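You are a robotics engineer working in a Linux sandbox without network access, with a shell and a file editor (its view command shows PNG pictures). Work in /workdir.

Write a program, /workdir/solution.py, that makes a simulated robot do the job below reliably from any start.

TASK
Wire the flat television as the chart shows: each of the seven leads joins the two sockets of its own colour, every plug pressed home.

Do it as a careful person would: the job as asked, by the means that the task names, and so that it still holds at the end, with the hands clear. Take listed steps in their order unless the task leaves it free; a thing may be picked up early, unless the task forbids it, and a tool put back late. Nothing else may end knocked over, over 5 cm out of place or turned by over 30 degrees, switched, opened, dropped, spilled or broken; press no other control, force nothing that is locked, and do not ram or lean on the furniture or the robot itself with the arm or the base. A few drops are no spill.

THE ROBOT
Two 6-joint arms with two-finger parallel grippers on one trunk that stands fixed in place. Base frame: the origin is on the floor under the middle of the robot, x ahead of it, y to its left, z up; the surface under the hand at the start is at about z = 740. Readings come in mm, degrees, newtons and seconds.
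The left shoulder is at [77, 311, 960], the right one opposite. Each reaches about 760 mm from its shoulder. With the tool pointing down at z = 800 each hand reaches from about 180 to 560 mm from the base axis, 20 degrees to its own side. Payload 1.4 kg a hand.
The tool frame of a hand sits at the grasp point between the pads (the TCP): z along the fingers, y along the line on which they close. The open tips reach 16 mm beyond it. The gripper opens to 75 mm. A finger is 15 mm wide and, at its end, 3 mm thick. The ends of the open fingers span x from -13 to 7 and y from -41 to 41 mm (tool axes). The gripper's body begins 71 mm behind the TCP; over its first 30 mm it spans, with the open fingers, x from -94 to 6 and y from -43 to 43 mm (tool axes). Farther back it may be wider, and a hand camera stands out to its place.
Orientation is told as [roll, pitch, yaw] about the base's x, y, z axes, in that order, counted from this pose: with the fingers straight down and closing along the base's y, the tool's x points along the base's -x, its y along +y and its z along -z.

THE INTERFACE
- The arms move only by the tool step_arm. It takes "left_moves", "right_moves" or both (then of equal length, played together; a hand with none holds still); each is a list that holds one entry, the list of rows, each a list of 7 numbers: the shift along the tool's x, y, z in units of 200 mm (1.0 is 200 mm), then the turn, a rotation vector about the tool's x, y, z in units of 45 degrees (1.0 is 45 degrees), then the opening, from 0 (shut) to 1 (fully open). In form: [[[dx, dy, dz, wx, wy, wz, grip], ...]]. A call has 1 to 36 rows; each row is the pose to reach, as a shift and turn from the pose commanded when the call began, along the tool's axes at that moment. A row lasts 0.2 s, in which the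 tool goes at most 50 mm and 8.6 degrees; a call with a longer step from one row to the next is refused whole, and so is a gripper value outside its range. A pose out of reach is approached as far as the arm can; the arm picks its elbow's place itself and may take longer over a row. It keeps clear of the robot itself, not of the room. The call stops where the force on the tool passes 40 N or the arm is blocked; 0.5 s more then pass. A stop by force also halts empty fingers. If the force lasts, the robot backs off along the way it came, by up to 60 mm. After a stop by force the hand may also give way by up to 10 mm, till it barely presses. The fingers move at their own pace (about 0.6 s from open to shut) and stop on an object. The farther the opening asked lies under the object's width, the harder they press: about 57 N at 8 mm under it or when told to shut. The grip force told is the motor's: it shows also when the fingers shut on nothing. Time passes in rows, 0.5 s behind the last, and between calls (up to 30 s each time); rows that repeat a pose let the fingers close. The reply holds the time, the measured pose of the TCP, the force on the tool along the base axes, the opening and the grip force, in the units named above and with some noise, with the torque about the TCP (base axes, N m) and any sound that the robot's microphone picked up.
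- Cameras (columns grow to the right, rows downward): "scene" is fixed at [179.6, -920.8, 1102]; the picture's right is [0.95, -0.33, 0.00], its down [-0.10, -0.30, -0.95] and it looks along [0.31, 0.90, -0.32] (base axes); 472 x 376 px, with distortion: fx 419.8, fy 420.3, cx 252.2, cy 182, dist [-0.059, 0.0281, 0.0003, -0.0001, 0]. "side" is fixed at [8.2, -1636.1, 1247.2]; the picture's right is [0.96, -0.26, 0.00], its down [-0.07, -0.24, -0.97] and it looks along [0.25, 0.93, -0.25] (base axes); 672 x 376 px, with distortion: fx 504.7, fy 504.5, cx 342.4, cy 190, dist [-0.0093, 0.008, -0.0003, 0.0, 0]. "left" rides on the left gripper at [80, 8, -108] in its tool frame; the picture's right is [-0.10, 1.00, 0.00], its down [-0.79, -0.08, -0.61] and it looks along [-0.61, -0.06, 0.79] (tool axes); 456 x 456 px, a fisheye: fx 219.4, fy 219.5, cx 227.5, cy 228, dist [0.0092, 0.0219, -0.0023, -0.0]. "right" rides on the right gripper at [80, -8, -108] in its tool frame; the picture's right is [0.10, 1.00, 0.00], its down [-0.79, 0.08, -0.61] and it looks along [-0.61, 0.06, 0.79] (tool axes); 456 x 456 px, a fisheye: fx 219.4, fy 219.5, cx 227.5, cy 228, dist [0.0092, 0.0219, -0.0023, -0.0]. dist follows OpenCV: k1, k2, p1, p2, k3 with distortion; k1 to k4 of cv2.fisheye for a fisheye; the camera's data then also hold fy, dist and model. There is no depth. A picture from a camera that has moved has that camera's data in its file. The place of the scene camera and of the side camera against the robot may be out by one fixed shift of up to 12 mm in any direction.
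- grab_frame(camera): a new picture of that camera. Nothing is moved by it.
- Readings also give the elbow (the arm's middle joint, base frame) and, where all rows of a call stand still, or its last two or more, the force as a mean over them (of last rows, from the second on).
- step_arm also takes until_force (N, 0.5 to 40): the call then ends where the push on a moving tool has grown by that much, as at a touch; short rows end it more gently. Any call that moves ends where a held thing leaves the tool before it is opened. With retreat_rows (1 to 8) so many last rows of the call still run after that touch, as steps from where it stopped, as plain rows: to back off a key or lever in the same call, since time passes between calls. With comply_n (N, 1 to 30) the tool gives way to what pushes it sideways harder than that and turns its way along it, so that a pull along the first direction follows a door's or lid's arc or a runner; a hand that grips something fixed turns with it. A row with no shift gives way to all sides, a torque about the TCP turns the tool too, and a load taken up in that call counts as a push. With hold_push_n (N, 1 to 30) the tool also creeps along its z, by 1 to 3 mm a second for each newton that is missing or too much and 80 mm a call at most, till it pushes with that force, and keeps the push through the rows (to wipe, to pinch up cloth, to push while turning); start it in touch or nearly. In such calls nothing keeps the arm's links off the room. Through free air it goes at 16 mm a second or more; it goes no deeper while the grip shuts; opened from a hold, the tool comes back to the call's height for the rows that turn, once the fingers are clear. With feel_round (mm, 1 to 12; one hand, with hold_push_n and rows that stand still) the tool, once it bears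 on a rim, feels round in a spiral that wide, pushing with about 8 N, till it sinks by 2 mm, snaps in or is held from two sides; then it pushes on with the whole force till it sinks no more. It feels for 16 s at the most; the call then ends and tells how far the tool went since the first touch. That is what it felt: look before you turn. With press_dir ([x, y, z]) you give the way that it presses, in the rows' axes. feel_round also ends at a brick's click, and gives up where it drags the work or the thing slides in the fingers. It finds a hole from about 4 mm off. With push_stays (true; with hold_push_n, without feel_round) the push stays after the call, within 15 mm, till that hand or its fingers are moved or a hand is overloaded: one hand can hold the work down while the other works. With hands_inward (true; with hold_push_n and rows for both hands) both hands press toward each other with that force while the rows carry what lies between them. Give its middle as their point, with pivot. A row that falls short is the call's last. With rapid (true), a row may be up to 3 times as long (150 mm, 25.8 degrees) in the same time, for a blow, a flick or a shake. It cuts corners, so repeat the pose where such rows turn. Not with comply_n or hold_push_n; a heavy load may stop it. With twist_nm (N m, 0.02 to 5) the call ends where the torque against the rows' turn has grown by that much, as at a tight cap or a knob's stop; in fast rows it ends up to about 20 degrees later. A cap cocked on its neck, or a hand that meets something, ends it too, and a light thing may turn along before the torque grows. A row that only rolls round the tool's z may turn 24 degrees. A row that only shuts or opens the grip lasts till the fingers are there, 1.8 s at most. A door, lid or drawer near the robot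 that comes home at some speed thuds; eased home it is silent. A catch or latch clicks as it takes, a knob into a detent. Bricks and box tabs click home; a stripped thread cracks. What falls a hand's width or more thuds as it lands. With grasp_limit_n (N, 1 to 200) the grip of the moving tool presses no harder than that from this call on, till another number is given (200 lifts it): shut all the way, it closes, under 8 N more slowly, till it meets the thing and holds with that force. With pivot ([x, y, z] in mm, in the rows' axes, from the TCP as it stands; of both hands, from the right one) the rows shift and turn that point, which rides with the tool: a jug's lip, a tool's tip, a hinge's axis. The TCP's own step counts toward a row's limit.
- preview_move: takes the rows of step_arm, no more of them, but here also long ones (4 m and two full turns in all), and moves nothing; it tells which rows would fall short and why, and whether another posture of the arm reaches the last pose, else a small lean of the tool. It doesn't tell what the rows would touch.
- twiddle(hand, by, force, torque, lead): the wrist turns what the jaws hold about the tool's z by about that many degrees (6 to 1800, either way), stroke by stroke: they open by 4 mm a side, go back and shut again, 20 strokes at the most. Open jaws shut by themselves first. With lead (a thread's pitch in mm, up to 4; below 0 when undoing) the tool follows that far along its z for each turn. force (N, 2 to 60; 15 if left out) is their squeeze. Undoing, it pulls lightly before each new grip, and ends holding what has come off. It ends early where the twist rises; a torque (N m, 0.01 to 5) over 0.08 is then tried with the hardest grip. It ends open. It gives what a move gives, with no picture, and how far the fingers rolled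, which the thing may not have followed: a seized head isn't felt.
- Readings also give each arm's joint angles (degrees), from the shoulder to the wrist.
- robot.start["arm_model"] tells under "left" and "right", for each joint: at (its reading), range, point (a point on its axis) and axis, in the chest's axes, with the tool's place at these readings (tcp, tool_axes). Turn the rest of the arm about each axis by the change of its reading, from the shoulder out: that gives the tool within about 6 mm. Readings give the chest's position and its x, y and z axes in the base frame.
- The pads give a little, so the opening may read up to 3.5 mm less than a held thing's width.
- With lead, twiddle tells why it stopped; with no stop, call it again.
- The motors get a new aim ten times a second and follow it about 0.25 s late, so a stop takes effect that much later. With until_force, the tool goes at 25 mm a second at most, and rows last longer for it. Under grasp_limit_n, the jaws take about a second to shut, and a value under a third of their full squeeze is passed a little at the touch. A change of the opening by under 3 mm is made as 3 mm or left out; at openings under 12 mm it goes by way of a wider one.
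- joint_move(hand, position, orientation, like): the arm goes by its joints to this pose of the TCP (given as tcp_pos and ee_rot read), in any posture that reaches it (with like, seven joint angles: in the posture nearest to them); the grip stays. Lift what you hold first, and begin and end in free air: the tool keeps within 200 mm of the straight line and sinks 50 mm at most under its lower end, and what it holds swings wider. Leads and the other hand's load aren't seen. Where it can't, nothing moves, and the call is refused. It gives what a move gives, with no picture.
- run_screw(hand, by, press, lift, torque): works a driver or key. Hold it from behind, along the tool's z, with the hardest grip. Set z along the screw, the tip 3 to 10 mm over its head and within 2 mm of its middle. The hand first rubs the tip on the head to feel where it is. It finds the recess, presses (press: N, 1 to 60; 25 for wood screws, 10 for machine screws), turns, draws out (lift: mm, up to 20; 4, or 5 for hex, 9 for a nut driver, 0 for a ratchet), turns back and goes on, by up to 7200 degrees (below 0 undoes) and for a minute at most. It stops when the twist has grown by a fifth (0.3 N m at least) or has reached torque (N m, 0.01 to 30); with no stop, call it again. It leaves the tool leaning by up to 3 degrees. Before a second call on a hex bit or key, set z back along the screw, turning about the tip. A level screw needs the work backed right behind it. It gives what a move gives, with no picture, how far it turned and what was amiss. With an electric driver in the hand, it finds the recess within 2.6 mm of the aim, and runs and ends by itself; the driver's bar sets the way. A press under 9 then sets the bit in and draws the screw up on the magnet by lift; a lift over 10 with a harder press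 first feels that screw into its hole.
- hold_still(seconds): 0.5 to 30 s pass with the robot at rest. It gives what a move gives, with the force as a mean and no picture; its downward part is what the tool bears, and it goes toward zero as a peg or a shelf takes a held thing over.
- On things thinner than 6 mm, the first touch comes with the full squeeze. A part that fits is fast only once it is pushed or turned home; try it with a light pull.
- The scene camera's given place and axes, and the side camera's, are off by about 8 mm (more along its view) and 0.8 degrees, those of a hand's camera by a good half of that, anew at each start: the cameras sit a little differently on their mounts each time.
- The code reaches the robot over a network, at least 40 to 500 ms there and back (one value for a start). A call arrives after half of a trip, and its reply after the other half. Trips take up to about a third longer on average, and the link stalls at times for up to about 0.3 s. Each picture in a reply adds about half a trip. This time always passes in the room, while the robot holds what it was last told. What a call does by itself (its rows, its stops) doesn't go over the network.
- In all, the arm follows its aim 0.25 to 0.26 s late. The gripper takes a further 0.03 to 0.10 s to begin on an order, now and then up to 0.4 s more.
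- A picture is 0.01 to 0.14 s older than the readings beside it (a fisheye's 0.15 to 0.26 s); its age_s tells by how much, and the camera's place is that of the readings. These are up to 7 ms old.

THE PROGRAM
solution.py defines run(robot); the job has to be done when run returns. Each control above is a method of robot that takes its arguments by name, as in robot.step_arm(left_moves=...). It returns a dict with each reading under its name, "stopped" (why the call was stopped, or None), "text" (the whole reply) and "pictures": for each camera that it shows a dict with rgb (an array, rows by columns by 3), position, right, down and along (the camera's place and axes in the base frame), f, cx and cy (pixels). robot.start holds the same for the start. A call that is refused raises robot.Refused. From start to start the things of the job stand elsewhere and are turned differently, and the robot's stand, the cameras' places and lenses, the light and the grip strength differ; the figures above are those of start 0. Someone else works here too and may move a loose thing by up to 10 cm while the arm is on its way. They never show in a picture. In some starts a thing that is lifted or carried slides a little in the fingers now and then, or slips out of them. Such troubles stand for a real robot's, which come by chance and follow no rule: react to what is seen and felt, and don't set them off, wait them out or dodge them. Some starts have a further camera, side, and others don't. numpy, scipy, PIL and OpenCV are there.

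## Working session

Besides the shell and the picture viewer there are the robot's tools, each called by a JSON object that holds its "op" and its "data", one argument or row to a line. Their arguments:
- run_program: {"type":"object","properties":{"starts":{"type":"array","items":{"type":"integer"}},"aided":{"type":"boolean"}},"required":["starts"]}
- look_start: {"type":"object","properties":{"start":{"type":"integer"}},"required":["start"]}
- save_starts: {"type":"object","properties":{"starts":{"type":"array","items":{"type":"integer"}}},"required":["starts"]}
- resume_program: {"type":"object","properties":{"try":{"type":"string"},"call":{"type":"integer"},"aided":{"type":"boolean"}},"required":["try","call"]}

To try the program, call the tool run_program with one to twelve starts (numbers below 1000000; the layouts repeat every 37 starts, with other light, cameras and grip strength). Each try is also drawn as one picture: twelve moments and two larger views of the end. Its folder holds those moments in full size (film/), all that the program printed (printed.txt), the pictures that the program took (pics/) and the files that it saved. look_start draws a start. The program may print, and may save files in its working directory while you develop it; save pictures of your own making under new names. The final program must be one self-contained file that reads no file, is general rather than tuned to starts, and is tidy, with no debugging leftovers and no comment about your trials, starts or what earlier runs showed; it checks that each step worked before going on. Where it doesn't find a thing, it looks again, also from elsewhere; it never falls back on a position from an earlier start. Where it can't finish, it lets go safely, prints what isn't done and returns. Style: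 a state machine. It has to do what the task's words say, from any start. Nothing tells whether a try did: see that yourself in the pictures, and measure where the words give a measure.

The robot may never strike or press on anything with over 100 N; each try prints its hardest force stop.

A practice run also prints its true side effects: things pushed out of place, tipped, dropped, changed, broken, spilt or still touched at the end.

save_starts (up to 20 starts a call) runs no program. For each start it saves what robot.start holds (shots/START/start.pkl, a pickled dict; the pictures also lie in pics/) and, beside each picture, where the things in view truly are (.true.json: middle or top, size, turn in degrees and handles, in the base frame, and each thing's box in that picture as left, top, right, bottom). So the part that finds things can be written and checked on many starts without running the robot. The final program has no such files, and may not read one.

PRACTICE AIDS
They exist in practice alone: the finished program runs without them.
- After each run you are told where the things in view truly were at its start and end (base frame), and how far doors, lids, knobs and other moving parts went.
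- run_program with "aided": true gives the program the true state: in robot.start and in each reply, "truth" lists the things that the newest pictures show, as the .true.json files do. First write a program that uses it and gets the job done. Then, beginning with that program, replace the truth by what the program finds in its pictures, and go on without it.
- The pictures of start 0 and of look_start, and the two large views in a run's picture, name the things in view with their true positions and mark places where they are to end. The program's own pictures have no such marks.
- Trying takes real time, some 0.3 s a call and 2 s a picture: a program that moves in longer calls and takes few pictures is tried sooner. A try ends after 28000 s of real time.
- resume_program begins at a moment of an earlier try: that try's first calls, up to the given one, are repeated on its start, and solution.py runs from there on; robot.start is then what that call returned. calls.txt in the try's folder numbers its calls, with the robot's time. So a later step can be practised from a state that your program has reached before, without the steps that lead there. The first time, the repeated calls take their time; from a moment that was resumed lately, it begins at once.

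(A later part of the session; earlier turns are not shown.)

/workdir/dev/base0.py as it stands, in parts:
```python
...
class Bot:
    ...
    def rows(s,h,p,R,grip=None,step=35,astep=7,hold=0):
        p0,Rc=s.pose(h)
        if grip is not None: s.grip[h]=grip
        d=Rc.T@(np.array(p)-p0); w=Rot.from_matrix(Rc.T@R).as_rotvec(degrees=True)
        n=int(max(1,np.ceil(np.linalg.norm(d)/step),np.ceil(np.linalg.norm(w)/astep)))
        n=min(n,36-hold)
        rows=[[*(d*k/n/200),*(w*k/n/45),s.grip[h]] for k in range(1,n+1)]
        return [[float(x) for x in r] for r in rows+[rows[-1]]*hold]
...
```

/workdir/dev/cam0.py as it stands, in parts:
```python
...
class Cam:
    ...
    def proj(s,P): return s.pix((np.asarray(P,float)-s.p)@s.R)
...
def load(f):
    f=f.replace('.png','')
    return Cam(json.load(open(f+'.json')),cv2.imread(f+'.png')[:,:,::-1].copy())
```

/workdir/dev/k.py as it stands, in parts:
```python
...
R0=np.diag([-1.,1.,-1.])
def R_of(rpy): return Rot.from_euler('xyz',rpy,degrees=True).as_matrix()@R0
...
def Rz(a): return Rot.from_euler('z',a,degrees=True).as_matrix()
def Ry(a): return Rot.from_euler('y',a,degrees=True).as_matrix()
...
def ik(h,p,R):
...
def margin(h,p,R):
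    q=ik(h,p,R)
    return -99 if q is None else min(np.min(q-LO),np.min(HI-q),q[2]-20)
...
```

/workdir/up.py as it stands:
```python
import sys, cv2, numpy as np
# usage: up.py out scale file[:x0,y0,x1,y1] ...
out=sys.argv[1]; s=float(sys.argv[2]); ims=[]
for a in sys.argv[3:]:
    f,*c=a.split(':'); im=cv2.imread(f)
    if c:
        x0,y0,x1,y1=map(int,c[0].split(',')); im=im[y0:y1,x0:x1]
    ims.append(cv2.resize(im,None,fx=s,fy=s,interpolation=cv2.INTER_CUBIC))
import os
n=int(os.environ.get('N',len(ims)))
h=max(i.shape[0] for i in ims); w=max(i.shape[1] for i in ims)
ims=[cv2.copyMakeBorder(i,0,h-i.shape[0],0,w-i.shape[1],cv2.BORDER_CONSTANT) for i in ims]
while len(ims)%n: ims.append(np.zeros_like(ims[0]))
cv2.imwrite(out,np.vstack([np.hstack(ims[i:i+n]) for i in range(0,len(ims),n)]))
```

View /workdir/v/a.png

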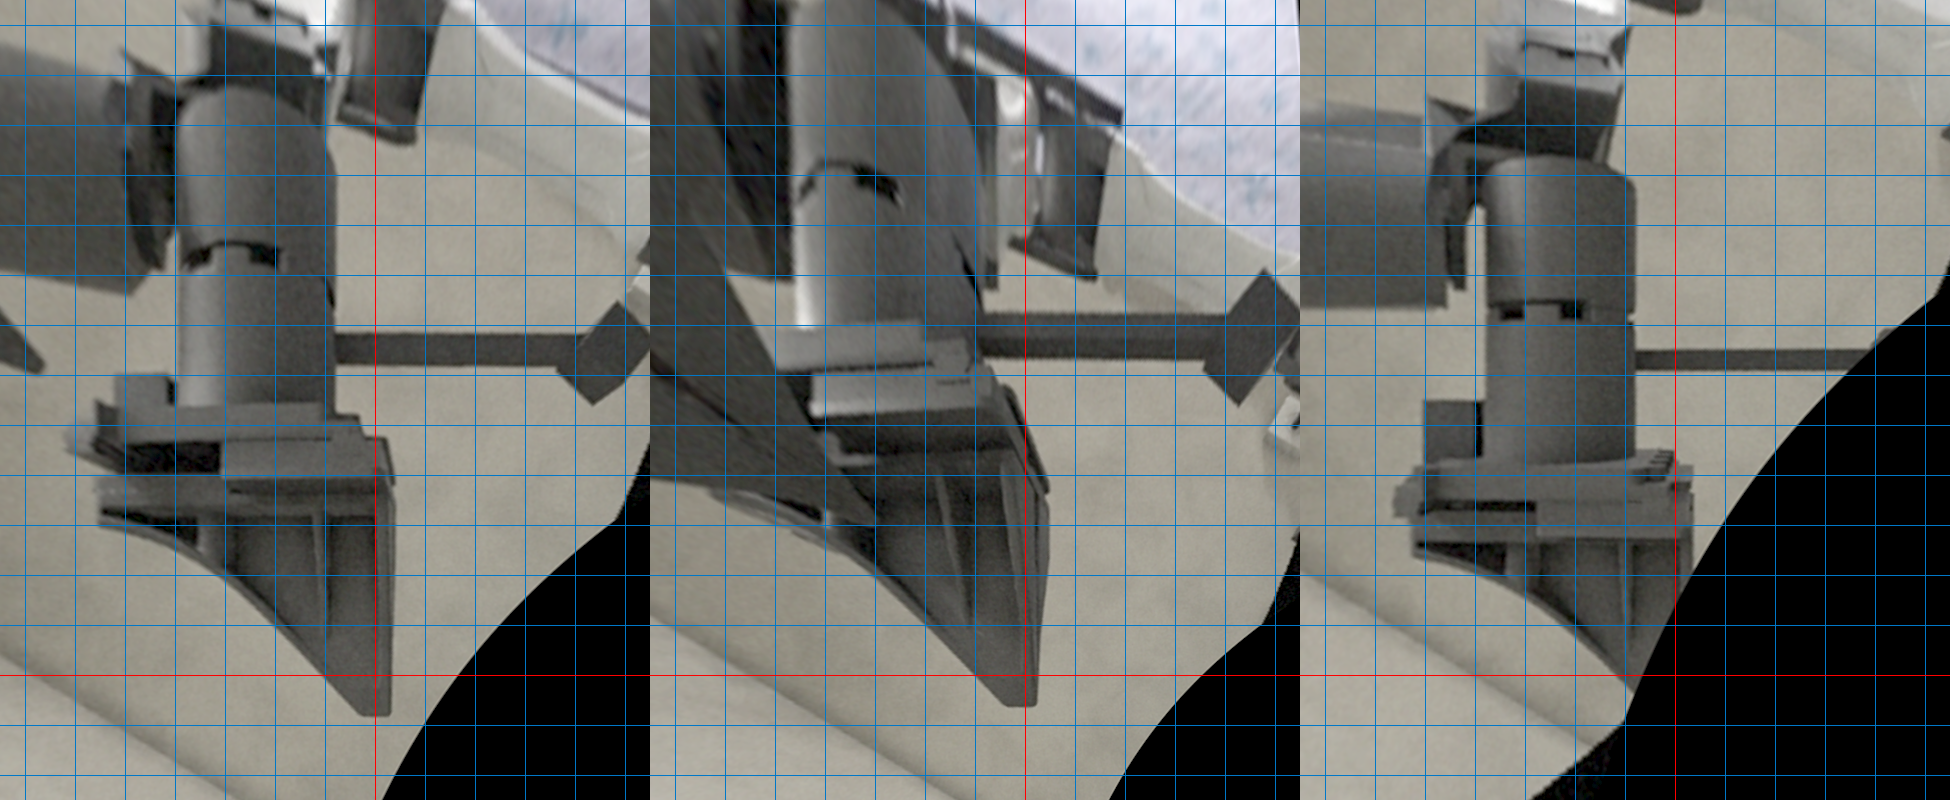

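```bash
cd /workdir; P=runs/017_start2/pics; N=4 python3 up.py v/a.png 2.2 $P/028_right.png:128,0,328,260 $P/033_right.png:128,0,328,260 $P/036_right.png:128,0,328,260 $P/047_right.png:128,0,328,260 $P/046_left.png:128,0,328,260 $P/050_left.png:128,0,328,260 runs/016_start2/pics/019_right.png:128,0,328,260 runs/016_start2/pics/026_right.png:128,0,328,260; N=7 python3 up.py v/b.png 1.15 $(for s in $(seq 0 19); do echo shots/$s/pics/000_left.png:110,70,350,340; done)
```

```text
(no output)
```

View /workdir/v/a.png

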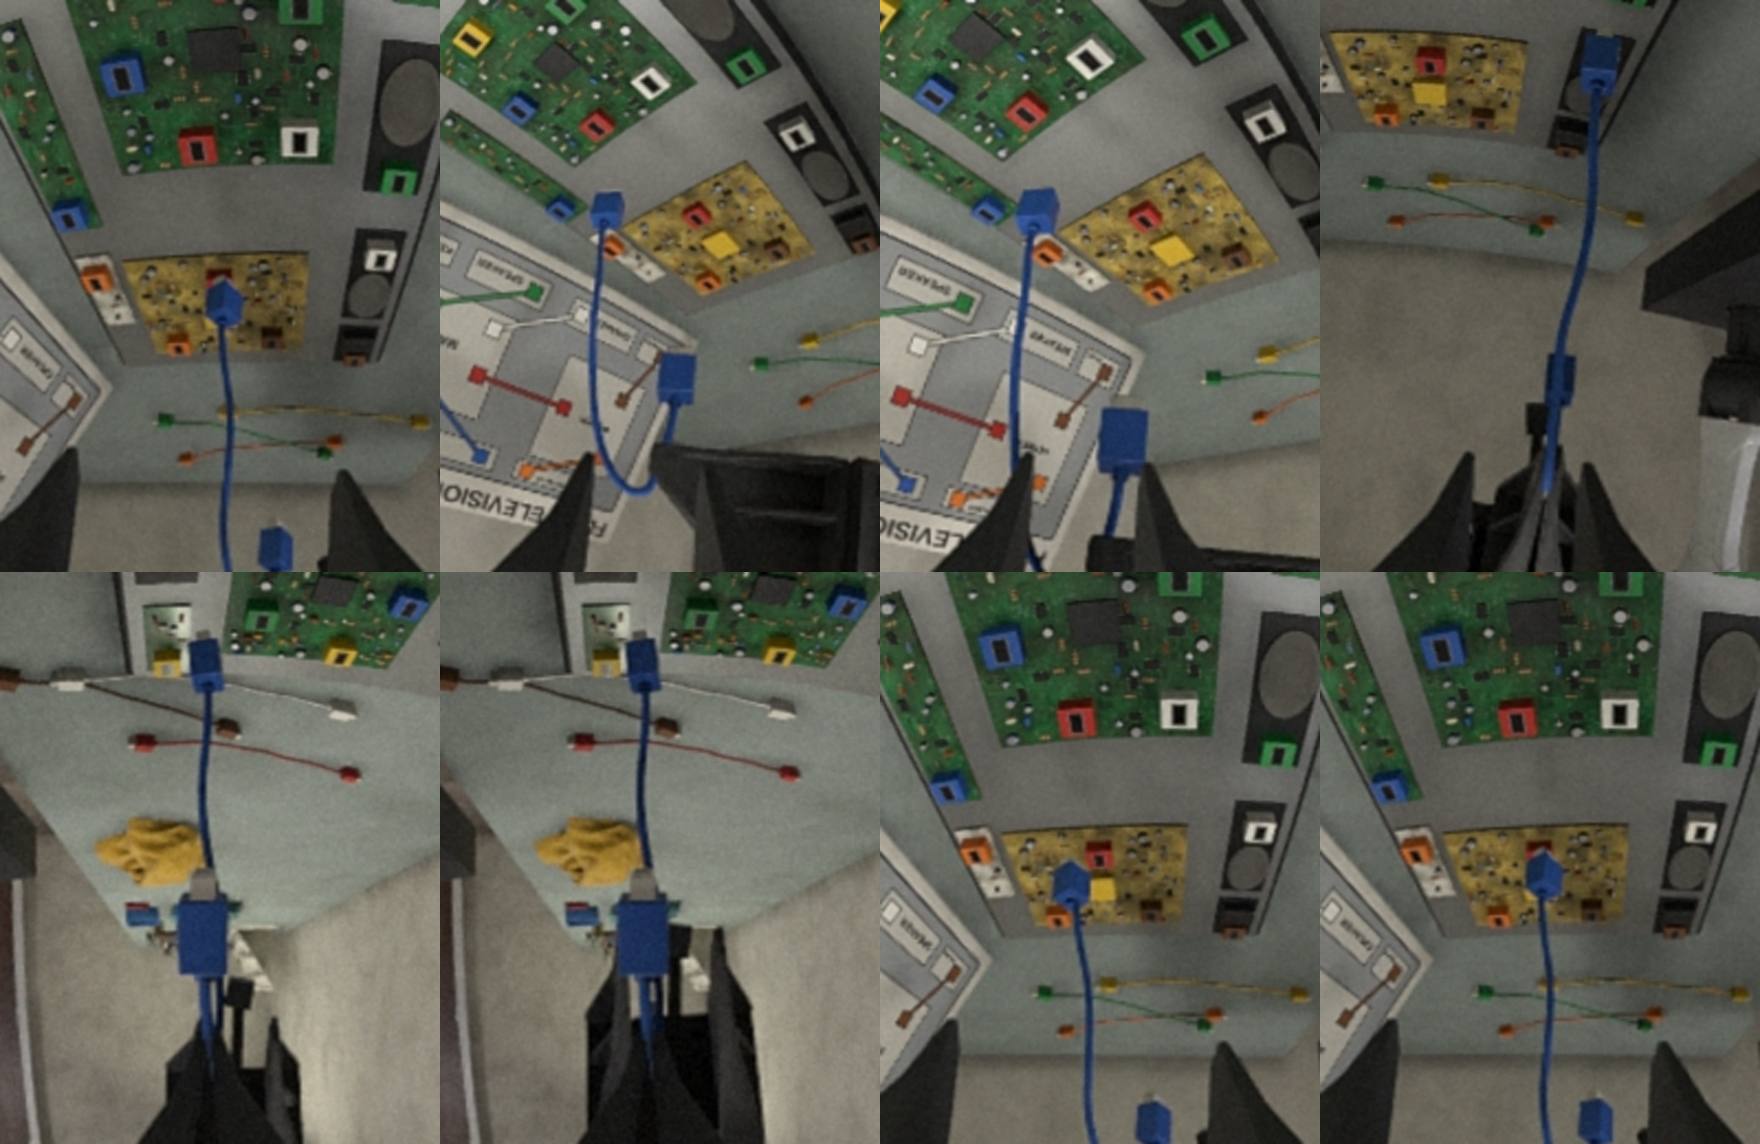

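View /workdir/v/b.png

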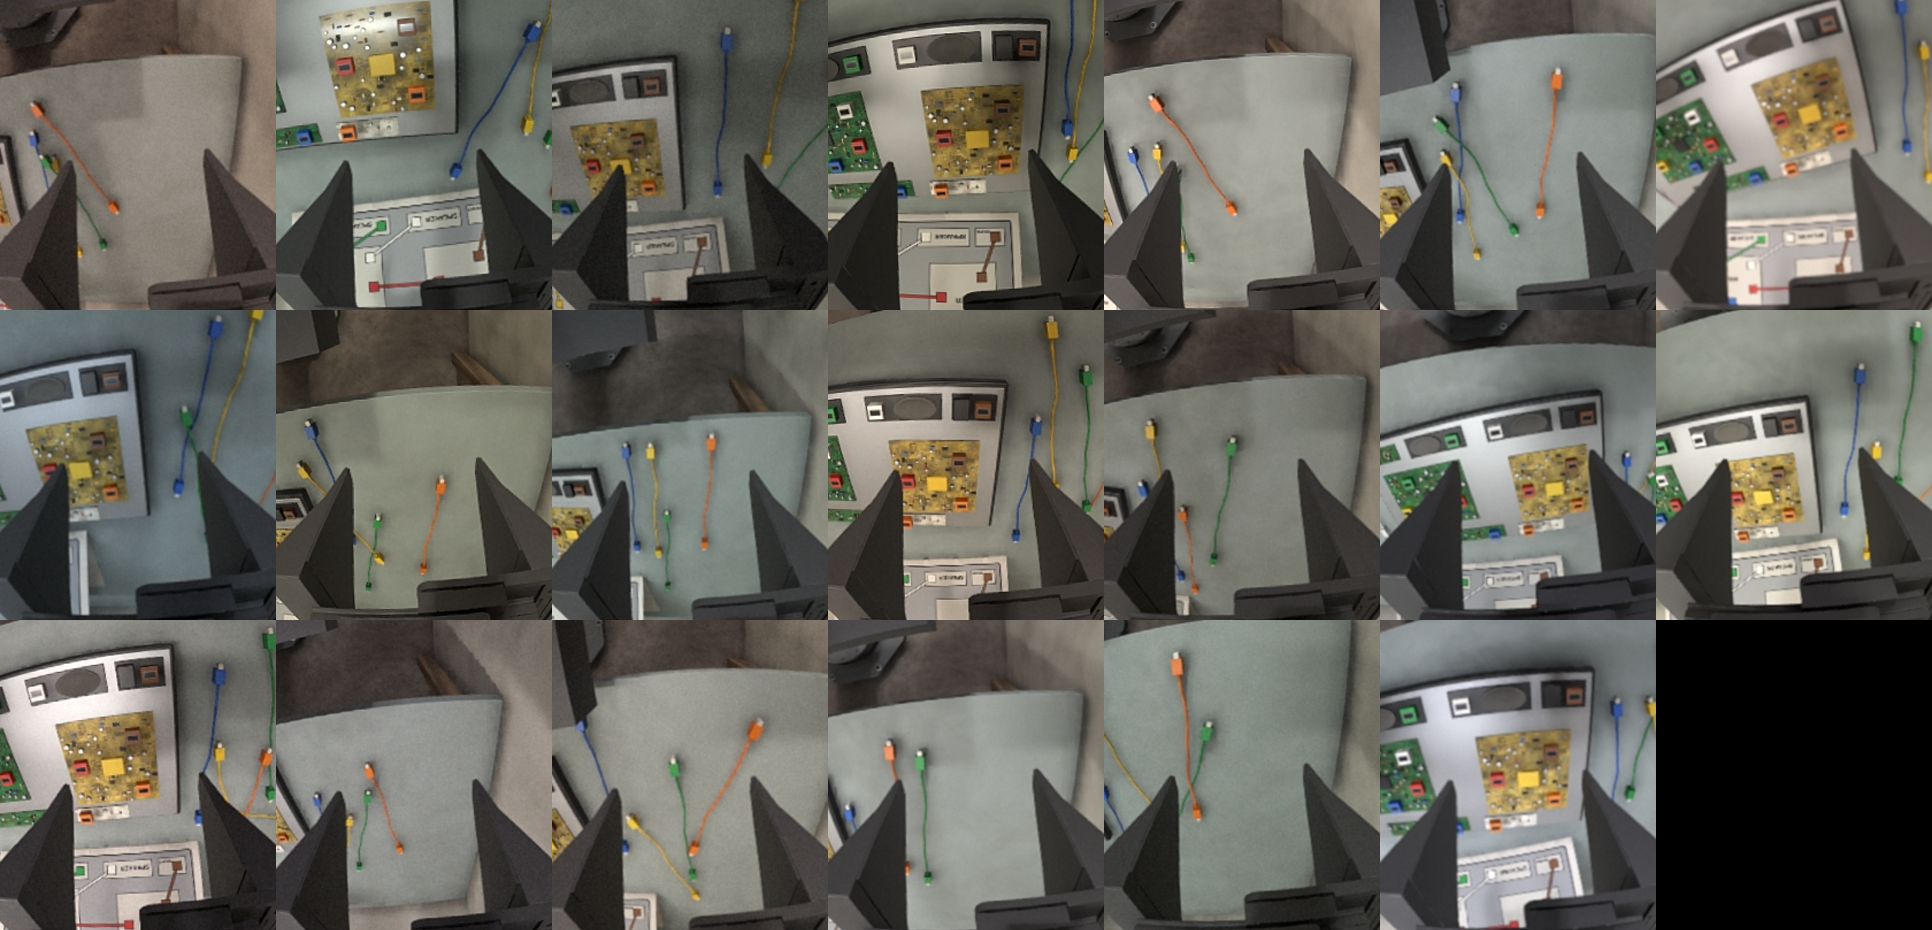

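```bash
cd /workdir; ls -l --time-style=full-iso runs/007_start*/printed.txt runs/011_start*/printed.txt runs/007_start*/solution.py; tail -qn1 runs/007_start*/calls.txt; cat > dev/t.py <<'E'
import sys; sys.path.insert(0,'dev')
from k import *
T=lambda yaw,th,roll=0: Rz(yaw)@Ry(-th)@R0@Rz(roll)
tv=pickle.load(open('dev/tvs.pkl','rb')); print(type(tv)); 
S=dict(yK=(-88.3,-175.9),yM=(28.7,-153.1),gS=(-87.7,-20.5),gM=(-30.6,-123.2),wS=(-87.6,46.4),wM=(-29.9,-46.9),bM=(54,-93.7),bP=(111,-4.8),rM=(24.2,-44.1),rP=(24.1,74.6),oP=(69.1,154.7),oB=(112.7,59.2),nP=(-11.4,149.7),nI=(-88.3,177.6))
items=tv.items() if isinstance(tv,dict) else enumerate(tv)
print('margin I / II for', 'L:rM rP wM wS oB oP nP nI bP bM | R: bP bM gS gM yM yK')
for s,t in items:
    st=pickle.load(open(f'shots/{s}/start.pkl','rb'))
    x,y,a=t[:3]; out=''
    for h,names in (('left','rM rP wM wS oB oP nP nI bP bM'),('right','bP bM gS gM yM yK')):
        for n in names.split():
            p=np.array([x,y,789])+Rz(a)@[*S[n],0]; m=[]
            for yaw in ((-90 if h=='left' else 90),0):
                m.append(min(margin(h,p+[0,0,dz]-T(a+yaw,th)@[1,0,13.5],T(a+yaw,th)) for th in (42,54) for dz in (0,30)))
            out+=' %3d/%-3d'%tuple(m)
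        out+='|'
    print('%2d %3d %3d %3d'%(s,x,y,a),out, st['arm_model']['left']['joints'][0]['point'] if 'joints' in st['arm_model']['left'] else '')
E
python3 dev/t.py
```

```text
-rw-r--r-- 1 agent agent  997 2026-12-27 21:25:35.897205060 +0000 runs/007_start0/printed.txt
-rw-r--r-- 1 agent agent 7273 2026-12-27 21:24:53.972304433 +0000 runs/007_start0/solution.py
-rw-r--r-- 1 agent agent  991 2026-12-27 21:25:34.969599417 +0000 runs/007_start2/printed.txt
-rw-r--r-- 1 agent agent 7273 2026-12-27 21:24:52.751257000 +0000 runs/007_start2/solution.py
-rw-r--r-- 1 agent agent  896 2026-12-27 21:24:54.551412007 +0000 runs/007_start5/printed.txt
-rw-r--r-- 1 agent agent 7273 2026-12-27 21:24:53.822833216 +0000 runs/007_start5/solution.py
-rw-r--r-- 1 agent agent  896 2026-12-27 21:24:52.035284520 +0000 runs/007_start9/printed.txt
-rw-r--r-- 1 agent agent 7273 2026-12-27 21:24:51.321987278 +0000 runs/007_start9/solution.py
-rw-r--r-- 1 agent agent 3105 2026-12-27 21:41:17.764781646 +0000 runs/011_start2/printed.txt
-rw-r--r-- 1 agent agent 3093 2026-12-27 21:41:15.597593466 +0000 runs/011_start5/printed.txt
34 75.7 s step_arm
34 76.0 s step_arm
<class 'dict'>
margin I / II for L:rM rP wM wS oB oP nP nI bP bM | R: bP bM gS gM yM yK
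 0 447 -19 -10   38/56   34/53   39/52   36/34  -99/57   14/57   23/37   14/17  -99/44    8/40 |  41/52   38/50   39/39   37/31   35/35   30/13 | 
 1 306  53   2   40/41   34/18   28/37    7/22   35/34   22/11   22/0     2/-8   39/46   48/41 |  44/47   39/39   25/34   25/24   36/23   11/11 | 
 2 414  23   2   43/47   36/40   46/43   33/31   36/60   31/38   33/22   25/4    38/55   45/47 |  32/56   36/51   42/42   35/29   34/36   33/11 | 
 3 396 101  -3   36/43   24/25   38/34   33/8    28/47    7/31    3/12   -9/-5   34/54   39/53 |  31/33   43/48   48/36   44/43   39/46   26/29 | 
 4 417  -1  -8   39/53   34/44   41/49   36/28   26/67   22/46   22/27   13/8    20/59   39/52 |  42/50   38/47   35/37   38/29   35/31   24/12 | 
 5 399 107  -1   37/43   26/25   38/35   34/9    29/47    8/30    5/11   -8/-6   34/54   39/52 |  22/29   42/49   50/37   43/44   39/48   30/29 | 
 6 357  38  10   49/39   37/31   39/36   14/34   38/46   34/21   28/11   12/3    42/47   51/40 |  38/57   35/43   36/36   34/22   30/30   22/4  | 
 7 402 128   4   38/42   28/23   39/35   30/9    31/45    9/27    6/9    -7/-8   35/53   40/51 | -99/13   40/52   51/39   40/48   37/53   38/30 | 
 8 489  50   1   39/54   34/52   40/51   36/34  -99/59   21/54   25/35   16/15  -99/47   17/41 | -99/6    34/61   43/46   36/48   34/56   34/28 | 
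 9 489  77  -5   36/61   26/49   36/53   33/27  -99/61  -99/57    9/36    0/17  -99/53   20/55 | -99/-99  40/53   50/41   40/49   37/56   38/35 | 
10 444  26  -6   38/55   34/45   39/51   35/27   13/68   19/49   19/30    9/10    5/58   35/54 |  29/45   38/53   45/39   38/37   36/41   33/19 | 
11 474 -28 -14   20/58   24/61   37/57   34/38  -99/42  -99/65   17/46    9/26  -99/29  -99/31 |  36/49   39/53   43/38   39/36   36/39   30/18 | 
12 468  89   7   40/51   35/42   42/47   37/28   33/65   24/43   25/25   15/6    31/60   42/50 | -99/-99  22/62   42/48   35/51   34/60   34/31 | 
13 426 137   1   36/44   21/28   37/35   29/9    26/50    5/35    2/15  -10/-1   34/57   38/55 | -99/-99  41/51   53/39   42/47   39/53   41/36 | 
14 399  98   2   39/47   33/26   40/40   30/13   34/47   13/28   11/11   -2/-7   35/56   41/50 |  17/34   39/52   50/39   40/43   37/46   34/24 | 
15 474  26   2   41/51   35/52   43/47   39/37   14/61   30/52   32/34   25/14  -99/46   22/36 | -99/32   35/63   41/47   35/41   34/50   32/22 | 
16 399  89  10   43/45   35/28   43/41   21/23   35/47   26/25   27/10   14/-5   38/54   46/45 | -99/39   36/60   43/45   35/38   34/46   34/19 | 
17 438 -13  -2   42/50   36/51   44/46   40/38   27/62   33/49   34/32   28/13   13/49   28/37 |  33/57   35/49   42/42   35/28   34/35   29/10 | 
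18 345 155   2   36/27   15/9    30/21   21/-2   22/29   -2/15   -7/-3  -23/-16  34/36   39/41 |  28/22   45/45   51/35   44/40   42/46   25/35 | 
19 402  26  -3   41/50   35/37   43/46   35/25   35/59   23/37   24/20   13/1    37/58   43/49 |  41/51   38/49   37/38   38/30   35/33   28/12 | 
```

```bash
cd /workdir; cat > dev/t.py <<'E'
import sys; sys.path.insert(0,'dev')
from k import *
T=lambda yaw,th,roll=0: Rz(yaw)@Ry(-th)@R0@Rz(roll)
tv=pickle.load(open('dev/tvs.pkl','rb'))
S=dict(yK=(-88.3,-175.9),yM=(28.7,-153.1),gS=(-87.7,-20.5),gM=(-30.6,-123.2),wS=(-87.6,46.4),wM=(-29.9,-46.9),bM=(54,-93.7),bP=(111,-4.8),rM=(24.2,-44.1),rP=(24.1,74.6),oP=(69.1,154.7),oB=(112.7,59.2),nP=(-11.4,149.7),nI=(-88.3,177.6))
print('L(-90,0,90) R(90,0,-90)')
for s in (0,3,7,8,9,11,13,18):
    x,y,a=tv[s][:3]; out=''
    for n in 'oB oP nP nI bP'.split():
        p=np.array([x,y,789])+Rz(a)@[*S[n],0]; m=[]
        for h,yaws in (('left',(-90,0,90)),('right',(90,0,-90))):
            for yaw in yaws:
                m.append(max(-9,min(margin(h,p+[0,0,dz]-T(a+yaw,th)@[1,0,13.5],T(a+yaw,th)) for th,dz in ((42,0),(42,20),(53,0)))))
        out+=' %s %2d %2d %2d,%2d %2d %2d |'%(n,*m)
    print('%2d %3d %3d %3d'%(s,x,y,a),out)
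for s,n in ((18,'nI'),(13,'nI'),(9,'oP'),(11,'oP'),(9,'oB')):
    x,y,a=tv[s][:3]; p=np.array([x,y,789])+Rz(a)@[*S[n],0]
    for th in (30,42,53,65): print(s,n,th,ik('left',p-T(a-90,th)@[1,0,13.5],T(a-90,th)))
st=pickle.load(open('shots/3/start.pkl','rb')); print(st['arm_model']['left'])
E
python3 dev/t.py
```

```text
L(-90,0,90) R(90,0,-90)
 0 447 -19 -10  oB -9 58 -9,24 32 -9 | oP 19 58 -9,-9 -9 -9 | nP 23 38 -9,47 16 -9 | nI 15 18 -9,57  6 -9 | bP -9 45 -9,42 52 -9 |
 3 396 101  -3  oB 29 48 -9,-9 -9 -9 | oP  8 31 -1,-9 -9 -9 | nP  5 13 -8,13 -9 -9 | nI -8 -4 -9,26 -9 -9 | bP 35 55 -9,32 34 -9 |
 7 402 128   4  oB 32 45 -9,-9 -9 -9 | oP 10 28 -5,-9 -9 -9 | nP  7 10 -9,-9 -9 -9 | nI -6 -7 -9,13 -9 -9 | bP 36 53 -9,-9 15 -9 |
 8 489  50   1  oB -9 60 -9,-9 -9 -9 | oP 25 55 -9,-9 -9 -9 | nP 25 36 -9,-9 -9 -9 | nI 17 16 -9,24 -9 -9 | bP -9 47 -9,-9  8 -9 |
 9 489  77  -5  oB -9 62 -9,-9 -9 -9 | oP -9 58 -9,-9 -9 -9 | nP 10 37 -2,-9 -9 -9 | nI  1 18 -1,-9 -9 -9 | bP -9 54 -9,-9 -9 -9 |
11 474 -28 -14  oB -9 43 -9, 9 17 -9 | oP -9 67 -9,-9 -9 -9 | nP 18 47 -9,37 -9 -9 | nI 10 27 -5,48 -9 -9 | bP -9 30 -9,37 50 -9 |
13 426 137   1  oB 26 51 -9,-9 -9 -9 | oP  6 35  1,-9 -9 -9 | nP  3 16 -4,-9 -9 -9 | nI -9  0 -5,-9 -9 -9 | bP 35 58 -9,-9 -9 -9 |
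18 345 155   2  oB 22 30 -9,-9 -9 -9 | oP  0 15 -1,-9 -9 -9 | nP -6 -2 -8,-9 -9 -9 | nI -9 -9 -9, 5 -9 -9 | bP 35 37 -9,29 24 -9 |
18 nI 30 [ -23.04535124    5.77515531  144.4918489    41.44620039   62.18305457
 -113.95543323]
18 nI 42 [ -31.79020829   15.3686479   138.76561749   49.96679504   54.49983882
 -127.60870618]
18 nI 53 [ -38.02874191   26.10174278  132.25415185   59.6181315    49.76875319
 -140.39380418]
18 nI 65 [ -43.04079236   38.84526132  124.26233806   71.51043422   46.87630561
 -154.10490127]
13 nI 30 [ -13.15066042   18.43389471  127.63295703   40.86189684   60.73834218
 -103.96150265]
13 nI 42 [ -20.09023399   24.83474302  123.13121495   48.44286234   50.77764973
 -114.97187864]
13 nI 53 [ -25.41653672   33.06207912  117.28387359   58.40132058   43.34707301
 -127.02840954]
13 nI 65 [ -29.97602328   44.2001611   109.1894331    72.70321048   37.54655344
 -142.64997597]
9 oP 30 [  2.68376315  68.8431343   38.11957618  74.37396272  60.02702305
 -92.6740746 ]
9 oP 42 [ -1.28357545  74.2545079   30.70235592  80.67138522  48.30918005
 -98.42812714]
9 oP 53 None
9 oP 65 None
11 oP 30 None
11 oP 42 None
11 oP 53 None
11 oP 65 None
9 oB 30 None
9 oB 42 None
9 oB 53 None
9 oB 65 None
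{'at': [14.33, 10.84, 0.0, 96.82, 72.05, 89.75, 14.15], 'range': [[-148.0, 173.0], [-88.0, 118.0], [0.0, 0.0], [2.0, 175.0], [-88.0, 88.0], [2.0, 178.0], [-118.0, 118.0]], 'point': [[60.0, 300.0, -40.9], [79.4, 295.0, 0.0], [79.4, 295.0, 0.0], [127.5, 282.7, 259.3], [371.3, 220.4, 242.1], [409.9, 210.6, 168.3], [371.8, 220.2, 132.8]], 'axis': [[0.0, 0.0, -1.0], [0.2476, 0.9689, 0.0], [0.0, 0.0, 0.0], [0.2476, 0.9689, 0.0], [0.2476, 0.9689, 0.0], [0.9689, -0.2476, 0.0051], [-0.0039, 0.0055, 1.0]], 'slides': [False, False, False, False, False, False, False], 'tcp': [328.3, 219.6, 1.7], 'tool_axes': [[-1.0, 0.0033, -0.0039], [0.0033, 1.0, -0.0054], [0.0039, -0.0055, -1.0]]}
```

```bash
cd /workdir; python3 - <<'E'
import pickle,numpy as np
st=pickle.load(open('shots/3/start.pkl','rb')); print([k for k in st]); p=st['pictures']['left']; print({k:v for k,v in p.items() if k!='rgb'})
import sys; sys.path.insert(0,'dev')
from k import *
for s in (3,4,9):
  st=pickle.load(open(f'shots/{s}/start.pkl','rb'))
  for h in ('left','right'):
    p=st['pictures'][h]; R=R_of(st[h+'_ee_rot']); print(h,np.round((np.array(p['position'])-st[h+'_tcp_pos'])@R,2),np.round(np.array([p['right'],p['down'],p['along']])@R,3).ravel(),p['f'],p['cx'],p['cy'],st[h+'_finger_gap'],st[h+'_tcp_pos'])
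E
P=runs/018_start2/pics; N=4 python3 up.py v/a.png 2.0 $P/000_left.png:110,170,350,380 $P/001_left.png:110,170,350,380 $P/007_left.png:110,170,350,380 $P/011_left.png:110,170,350,380  shots/4/pics/000_right.png:110,170,350,380 shots/4/pics/000_left.png:110,170,350,380 shots/17/pics/000_right.png:110,170,350,380 shots/17/pics/000_left.png:110,170,350,380
```

```text
['stopped', 'text', 'time_s', 'left_tcp_pos', 'left_ee_rot', 'left_force', 'left_wrist_torque', 'left_finger_gap', 'left_gripper_force', 'left_joint angles', 'left_elbow', 'right_tcp_pos', 'right_ee_rot', 'right_force', 'right_wrist_torque', 'right_finger_gap', 'right_gripper_force', 'right_joint angles', 'right_elbow', 'chest position', 'chest axes', 'pictures', 'arm_model']
{'position': array([ 247.6,  228.6, 1069.1]), 'right': array([ 0.1009,  0.9949, -0.0046]), 'down': array([ 0.7848, -0.0767,  0.615 ]), 'along': array([ 0.6115, -0.0657, -0.7886]), 'f': 219.4, 'cx': 227.5, 'cy': 228.0, 'fy': 219.5, 'dist': array([ 0.0092,  0.0219, -0.0023, -0.    ]), 'model': 'fisheye', 'age_s': 0.222}
left [  80.36    8.25 -107.73] [-0.097  0.995 -0.    -0.787 -0.077 -0.612 -0.609 -0.059  0.791] 219.4 227.5 228.0 75.1 [328.3, 219.5, 961.7]
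right [  80.72   -8.46 -108.  ] [ 0.098  0.995 -0.001 -0.787  0.077 -0.612 -0.609  0.061  0.791] 219.4 227.5 228.0 75.1 [268.4, -45.4, 962.5]
left [  79.12    7.89 -107.72] [-0.099  0.995 -0.001 -0.787 -0.079 -0.612 -0.609 -0.06   0.791] 219.4 227.5 228.0 75.0 [263.2, 459.6, 987.3]
right [  79.94   -6.88 -107.71] [ 0.097  0.995  0.    -0.786  0.077 -0.613 -0.61   0.059  0.79 ] 219.4 227.5 228.0 75.0 [351.3, -178.1, 962.3]
left [  79.83    8.46 -107.63] [-0.097  0.995 -0.    -0.787 -0.077 -0.612 -0.609 -0.059  0.791] 219.4 227.5 228.0 75.1 [244.1, 481.7, 1021.1]
right [  80.3    -7.24 -107.99] [ 0.097  0.995  0.    -0.787  0.077 -0.612 -0.609  0.059  0.791] 219.4 227.5 228.0 75.1 [277.9, -439.2, 981.4]
```

View /workdir/v/a.png

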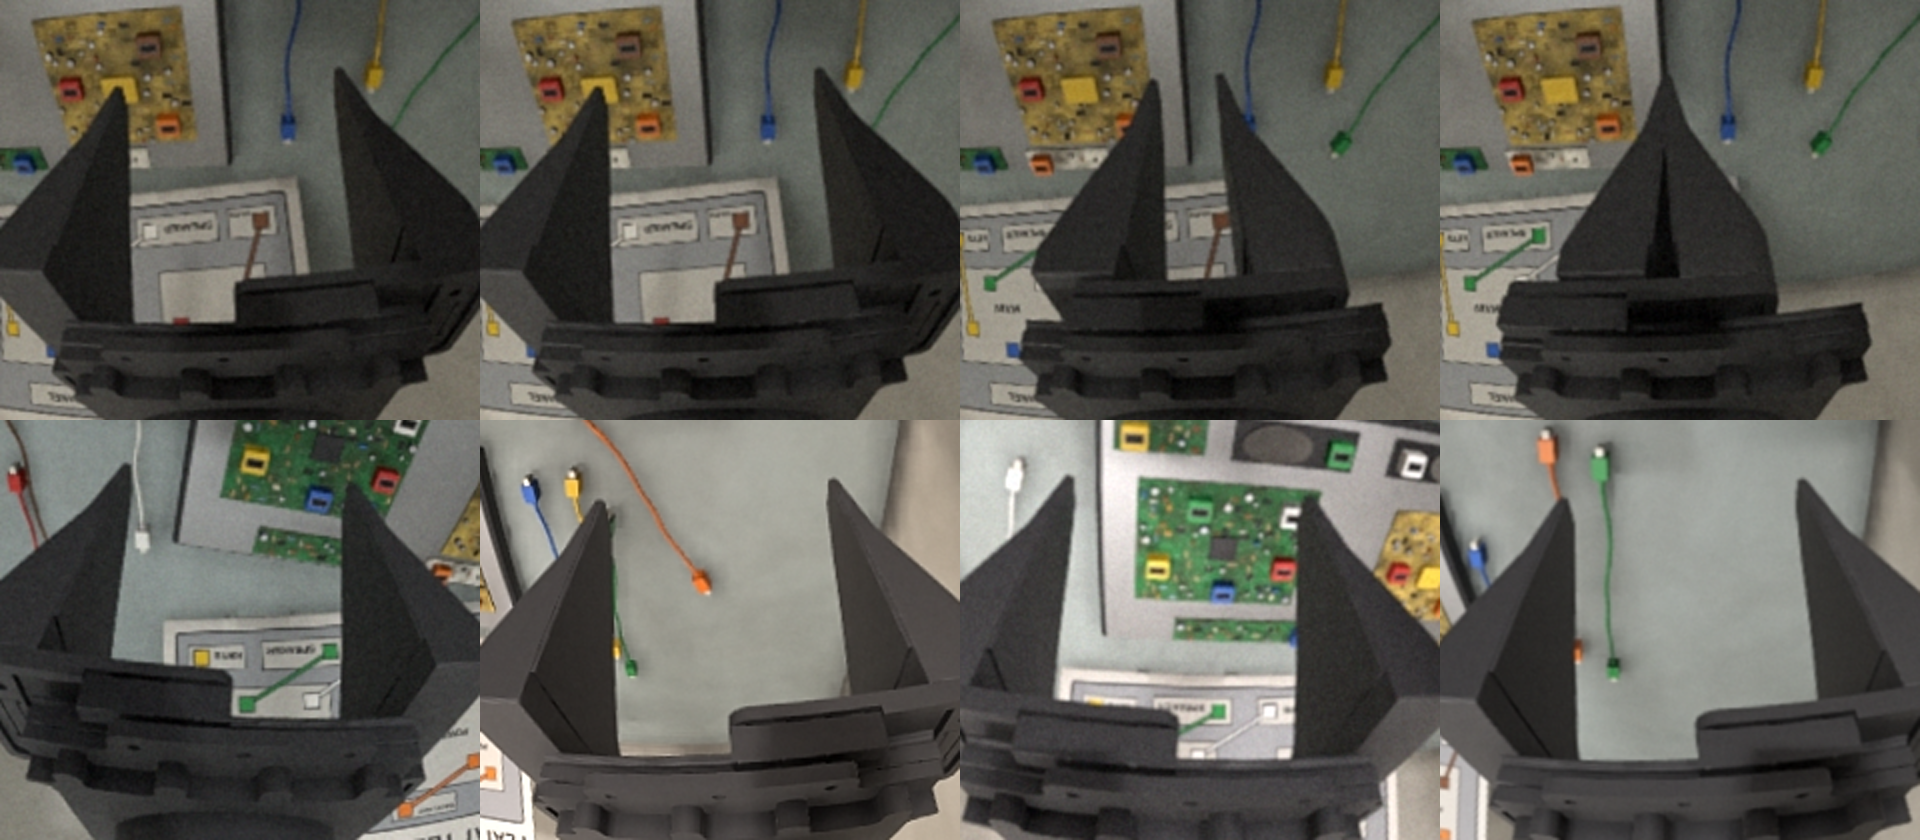

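```bash
cd /workdir; cat > dev/t.py <<'E'
import sys; sys.path.insert(0,'dev')
from k import *; from cam0 import *
from collections import defaultdict
D=defaultdict(list); tabs=[]; rows=defaultdict(list)
for s in range(20):
  for h in ('left','right'):
    f=f'shots/{s}/pics/000_{h}'; c=load(f); tr=json.load(open(f+'.true.json'))['things']
    y=1 if h=='left' else -1
    P=np.array([[x,y*yy,740] for x in range(300,520,10) for yy in range(250,500,10)]); uv=c.proj(P); ok=(np.linalg.norm(uv-c.c,axis=1)<215)
    px=c.rgb[uv[ok,1].astype(int),uv[ok,0].astype(int)].astype(float); px=px[px.sum(1)>np.percentile(px.sum(1),45)]; tab=np.median(px,0); tabs.append(tab)
    for t in tr:
        if 'plug' in t['name']:
            b=t['box']; u,v=(b[0]+b[2])//2,(b[1]+b[3])//2
            if b[2]-b[0]<11 or np.hypot(u-228,v-228)>205: continue
            q=np.median(c.rgb[v-1:v+2,u-1:u+2].reshape(-1,3),0)/tab
            if q.max()-q.min()<.12: continue
            D[t['name']].append(q); rows[t['name']].append(cv2.resize(np.clip(cv2.getRectSubPix(c.rgb,(32,32),(float(u),float(v)))/tab*[140,150,146],0,255).astype(np.uint8),(64,64)))
tabs=np.array(tabs); print('table',np.percentile(tabs[:,1],[0,50,100]),np.percentile(tabs[:,0]/tabs[:,1],[0,10,50,90,100]).round(2),np.percentile(tabs[:,2]/tabs[:,1],[0,10,50,90,100]).round(2))
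np.set_printoptions(precision=2)
print(np.percentile(tabs[:,0]/tabs[:,1],[0,10,50,90,100]),np.percentile(tabs[:,2]/tabs[:,1],[0,10,50,90,100]))
for k,v in D.items():
    v=np.array(v)*[.93,1,.975]; hsv=cv2.cvtColor(v[None].astype(np.float32),cv2.COLOR_RGB2HSV)[0]; hsv[:,0]=(hsv[:,0]+90)%360-90
    print(k,len(v),*[np.percentile(hsv[:,i],[0,10,50,90,100]) for i in range(3)])
cv2.imwrite('v/a.png',np.vstack([np.hstack((r+[r[0]*0]*28)[:28]) for r in rows.values()])[:,:,::-1])
E
python3 dev/t.py
```

```text
Traceback (most recent call last):
  File "/workdir/dev/t.py", line 13, in <module>
    b=t['box']; u,v=(b[0]+b[2])//2,(b[1]+b[3])//2
      ~^^^^^^^
KeyError: 'box'
```

View /workdir/v/a.png

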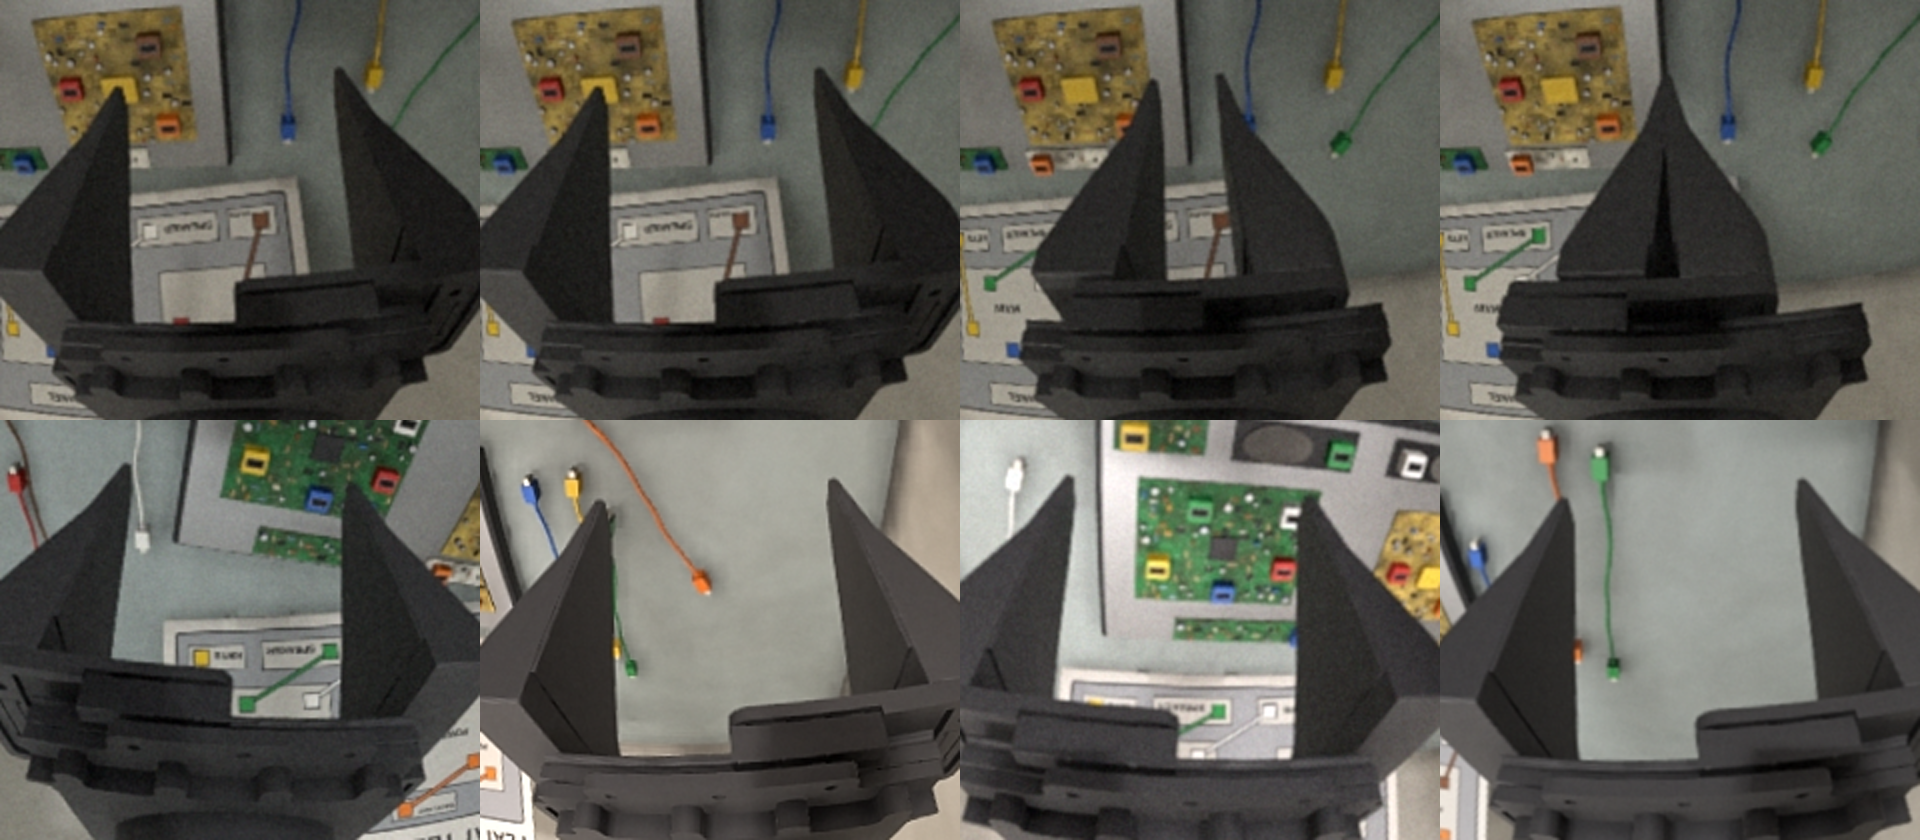

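```bash
cd /workdir; sed -i "s/if 'plug' in t\['name'\]:/if 'plug' in t['name'] and 'box' in t:/" dev/t.py; python3 dev/t.py
```

```text
table [ 90.  150.5 216. ] [0.89 0.94 0.98 1.02 1.05] [0.86 0.9  0.94 1.   1.02]
[0.89 0.94 0.98 1.02 1.05] [0.86 0.9  0.94 1.   1.02]
orange plug 17 [21.58 21.87 24.15 26.23 26.8 ] [0.53 0.56 0.78 0.83 0.86] [0.61 0.91 1.22 1.44 1.58]
blue plug 27 [218.76 219.86 220.54 222.22 224.06] [0.47 0.54 0.67 0.74 0.76] [0.33 0.4  0.87 1.18 1.25]
yellow plug 23 [45.53 45.93 47.38 48.84 53.13] [0.56 0.63 0.75 0.87 0.91] [0.49 0.53 1.16 1.55 1.59]
brown plug 20 [20.   21.14 22.52 23.88 24.76] [0.31 0.33 0.41 0.51 0.55] [0.37 0.54 0.76 0.8  0.85]
red plug 17 [0.54 1.87 2.69 3.48 3.98] [0.48 0.53 0.61 0.68 0.74] [0.55 0.74 0.99 1.12 1.16]
```

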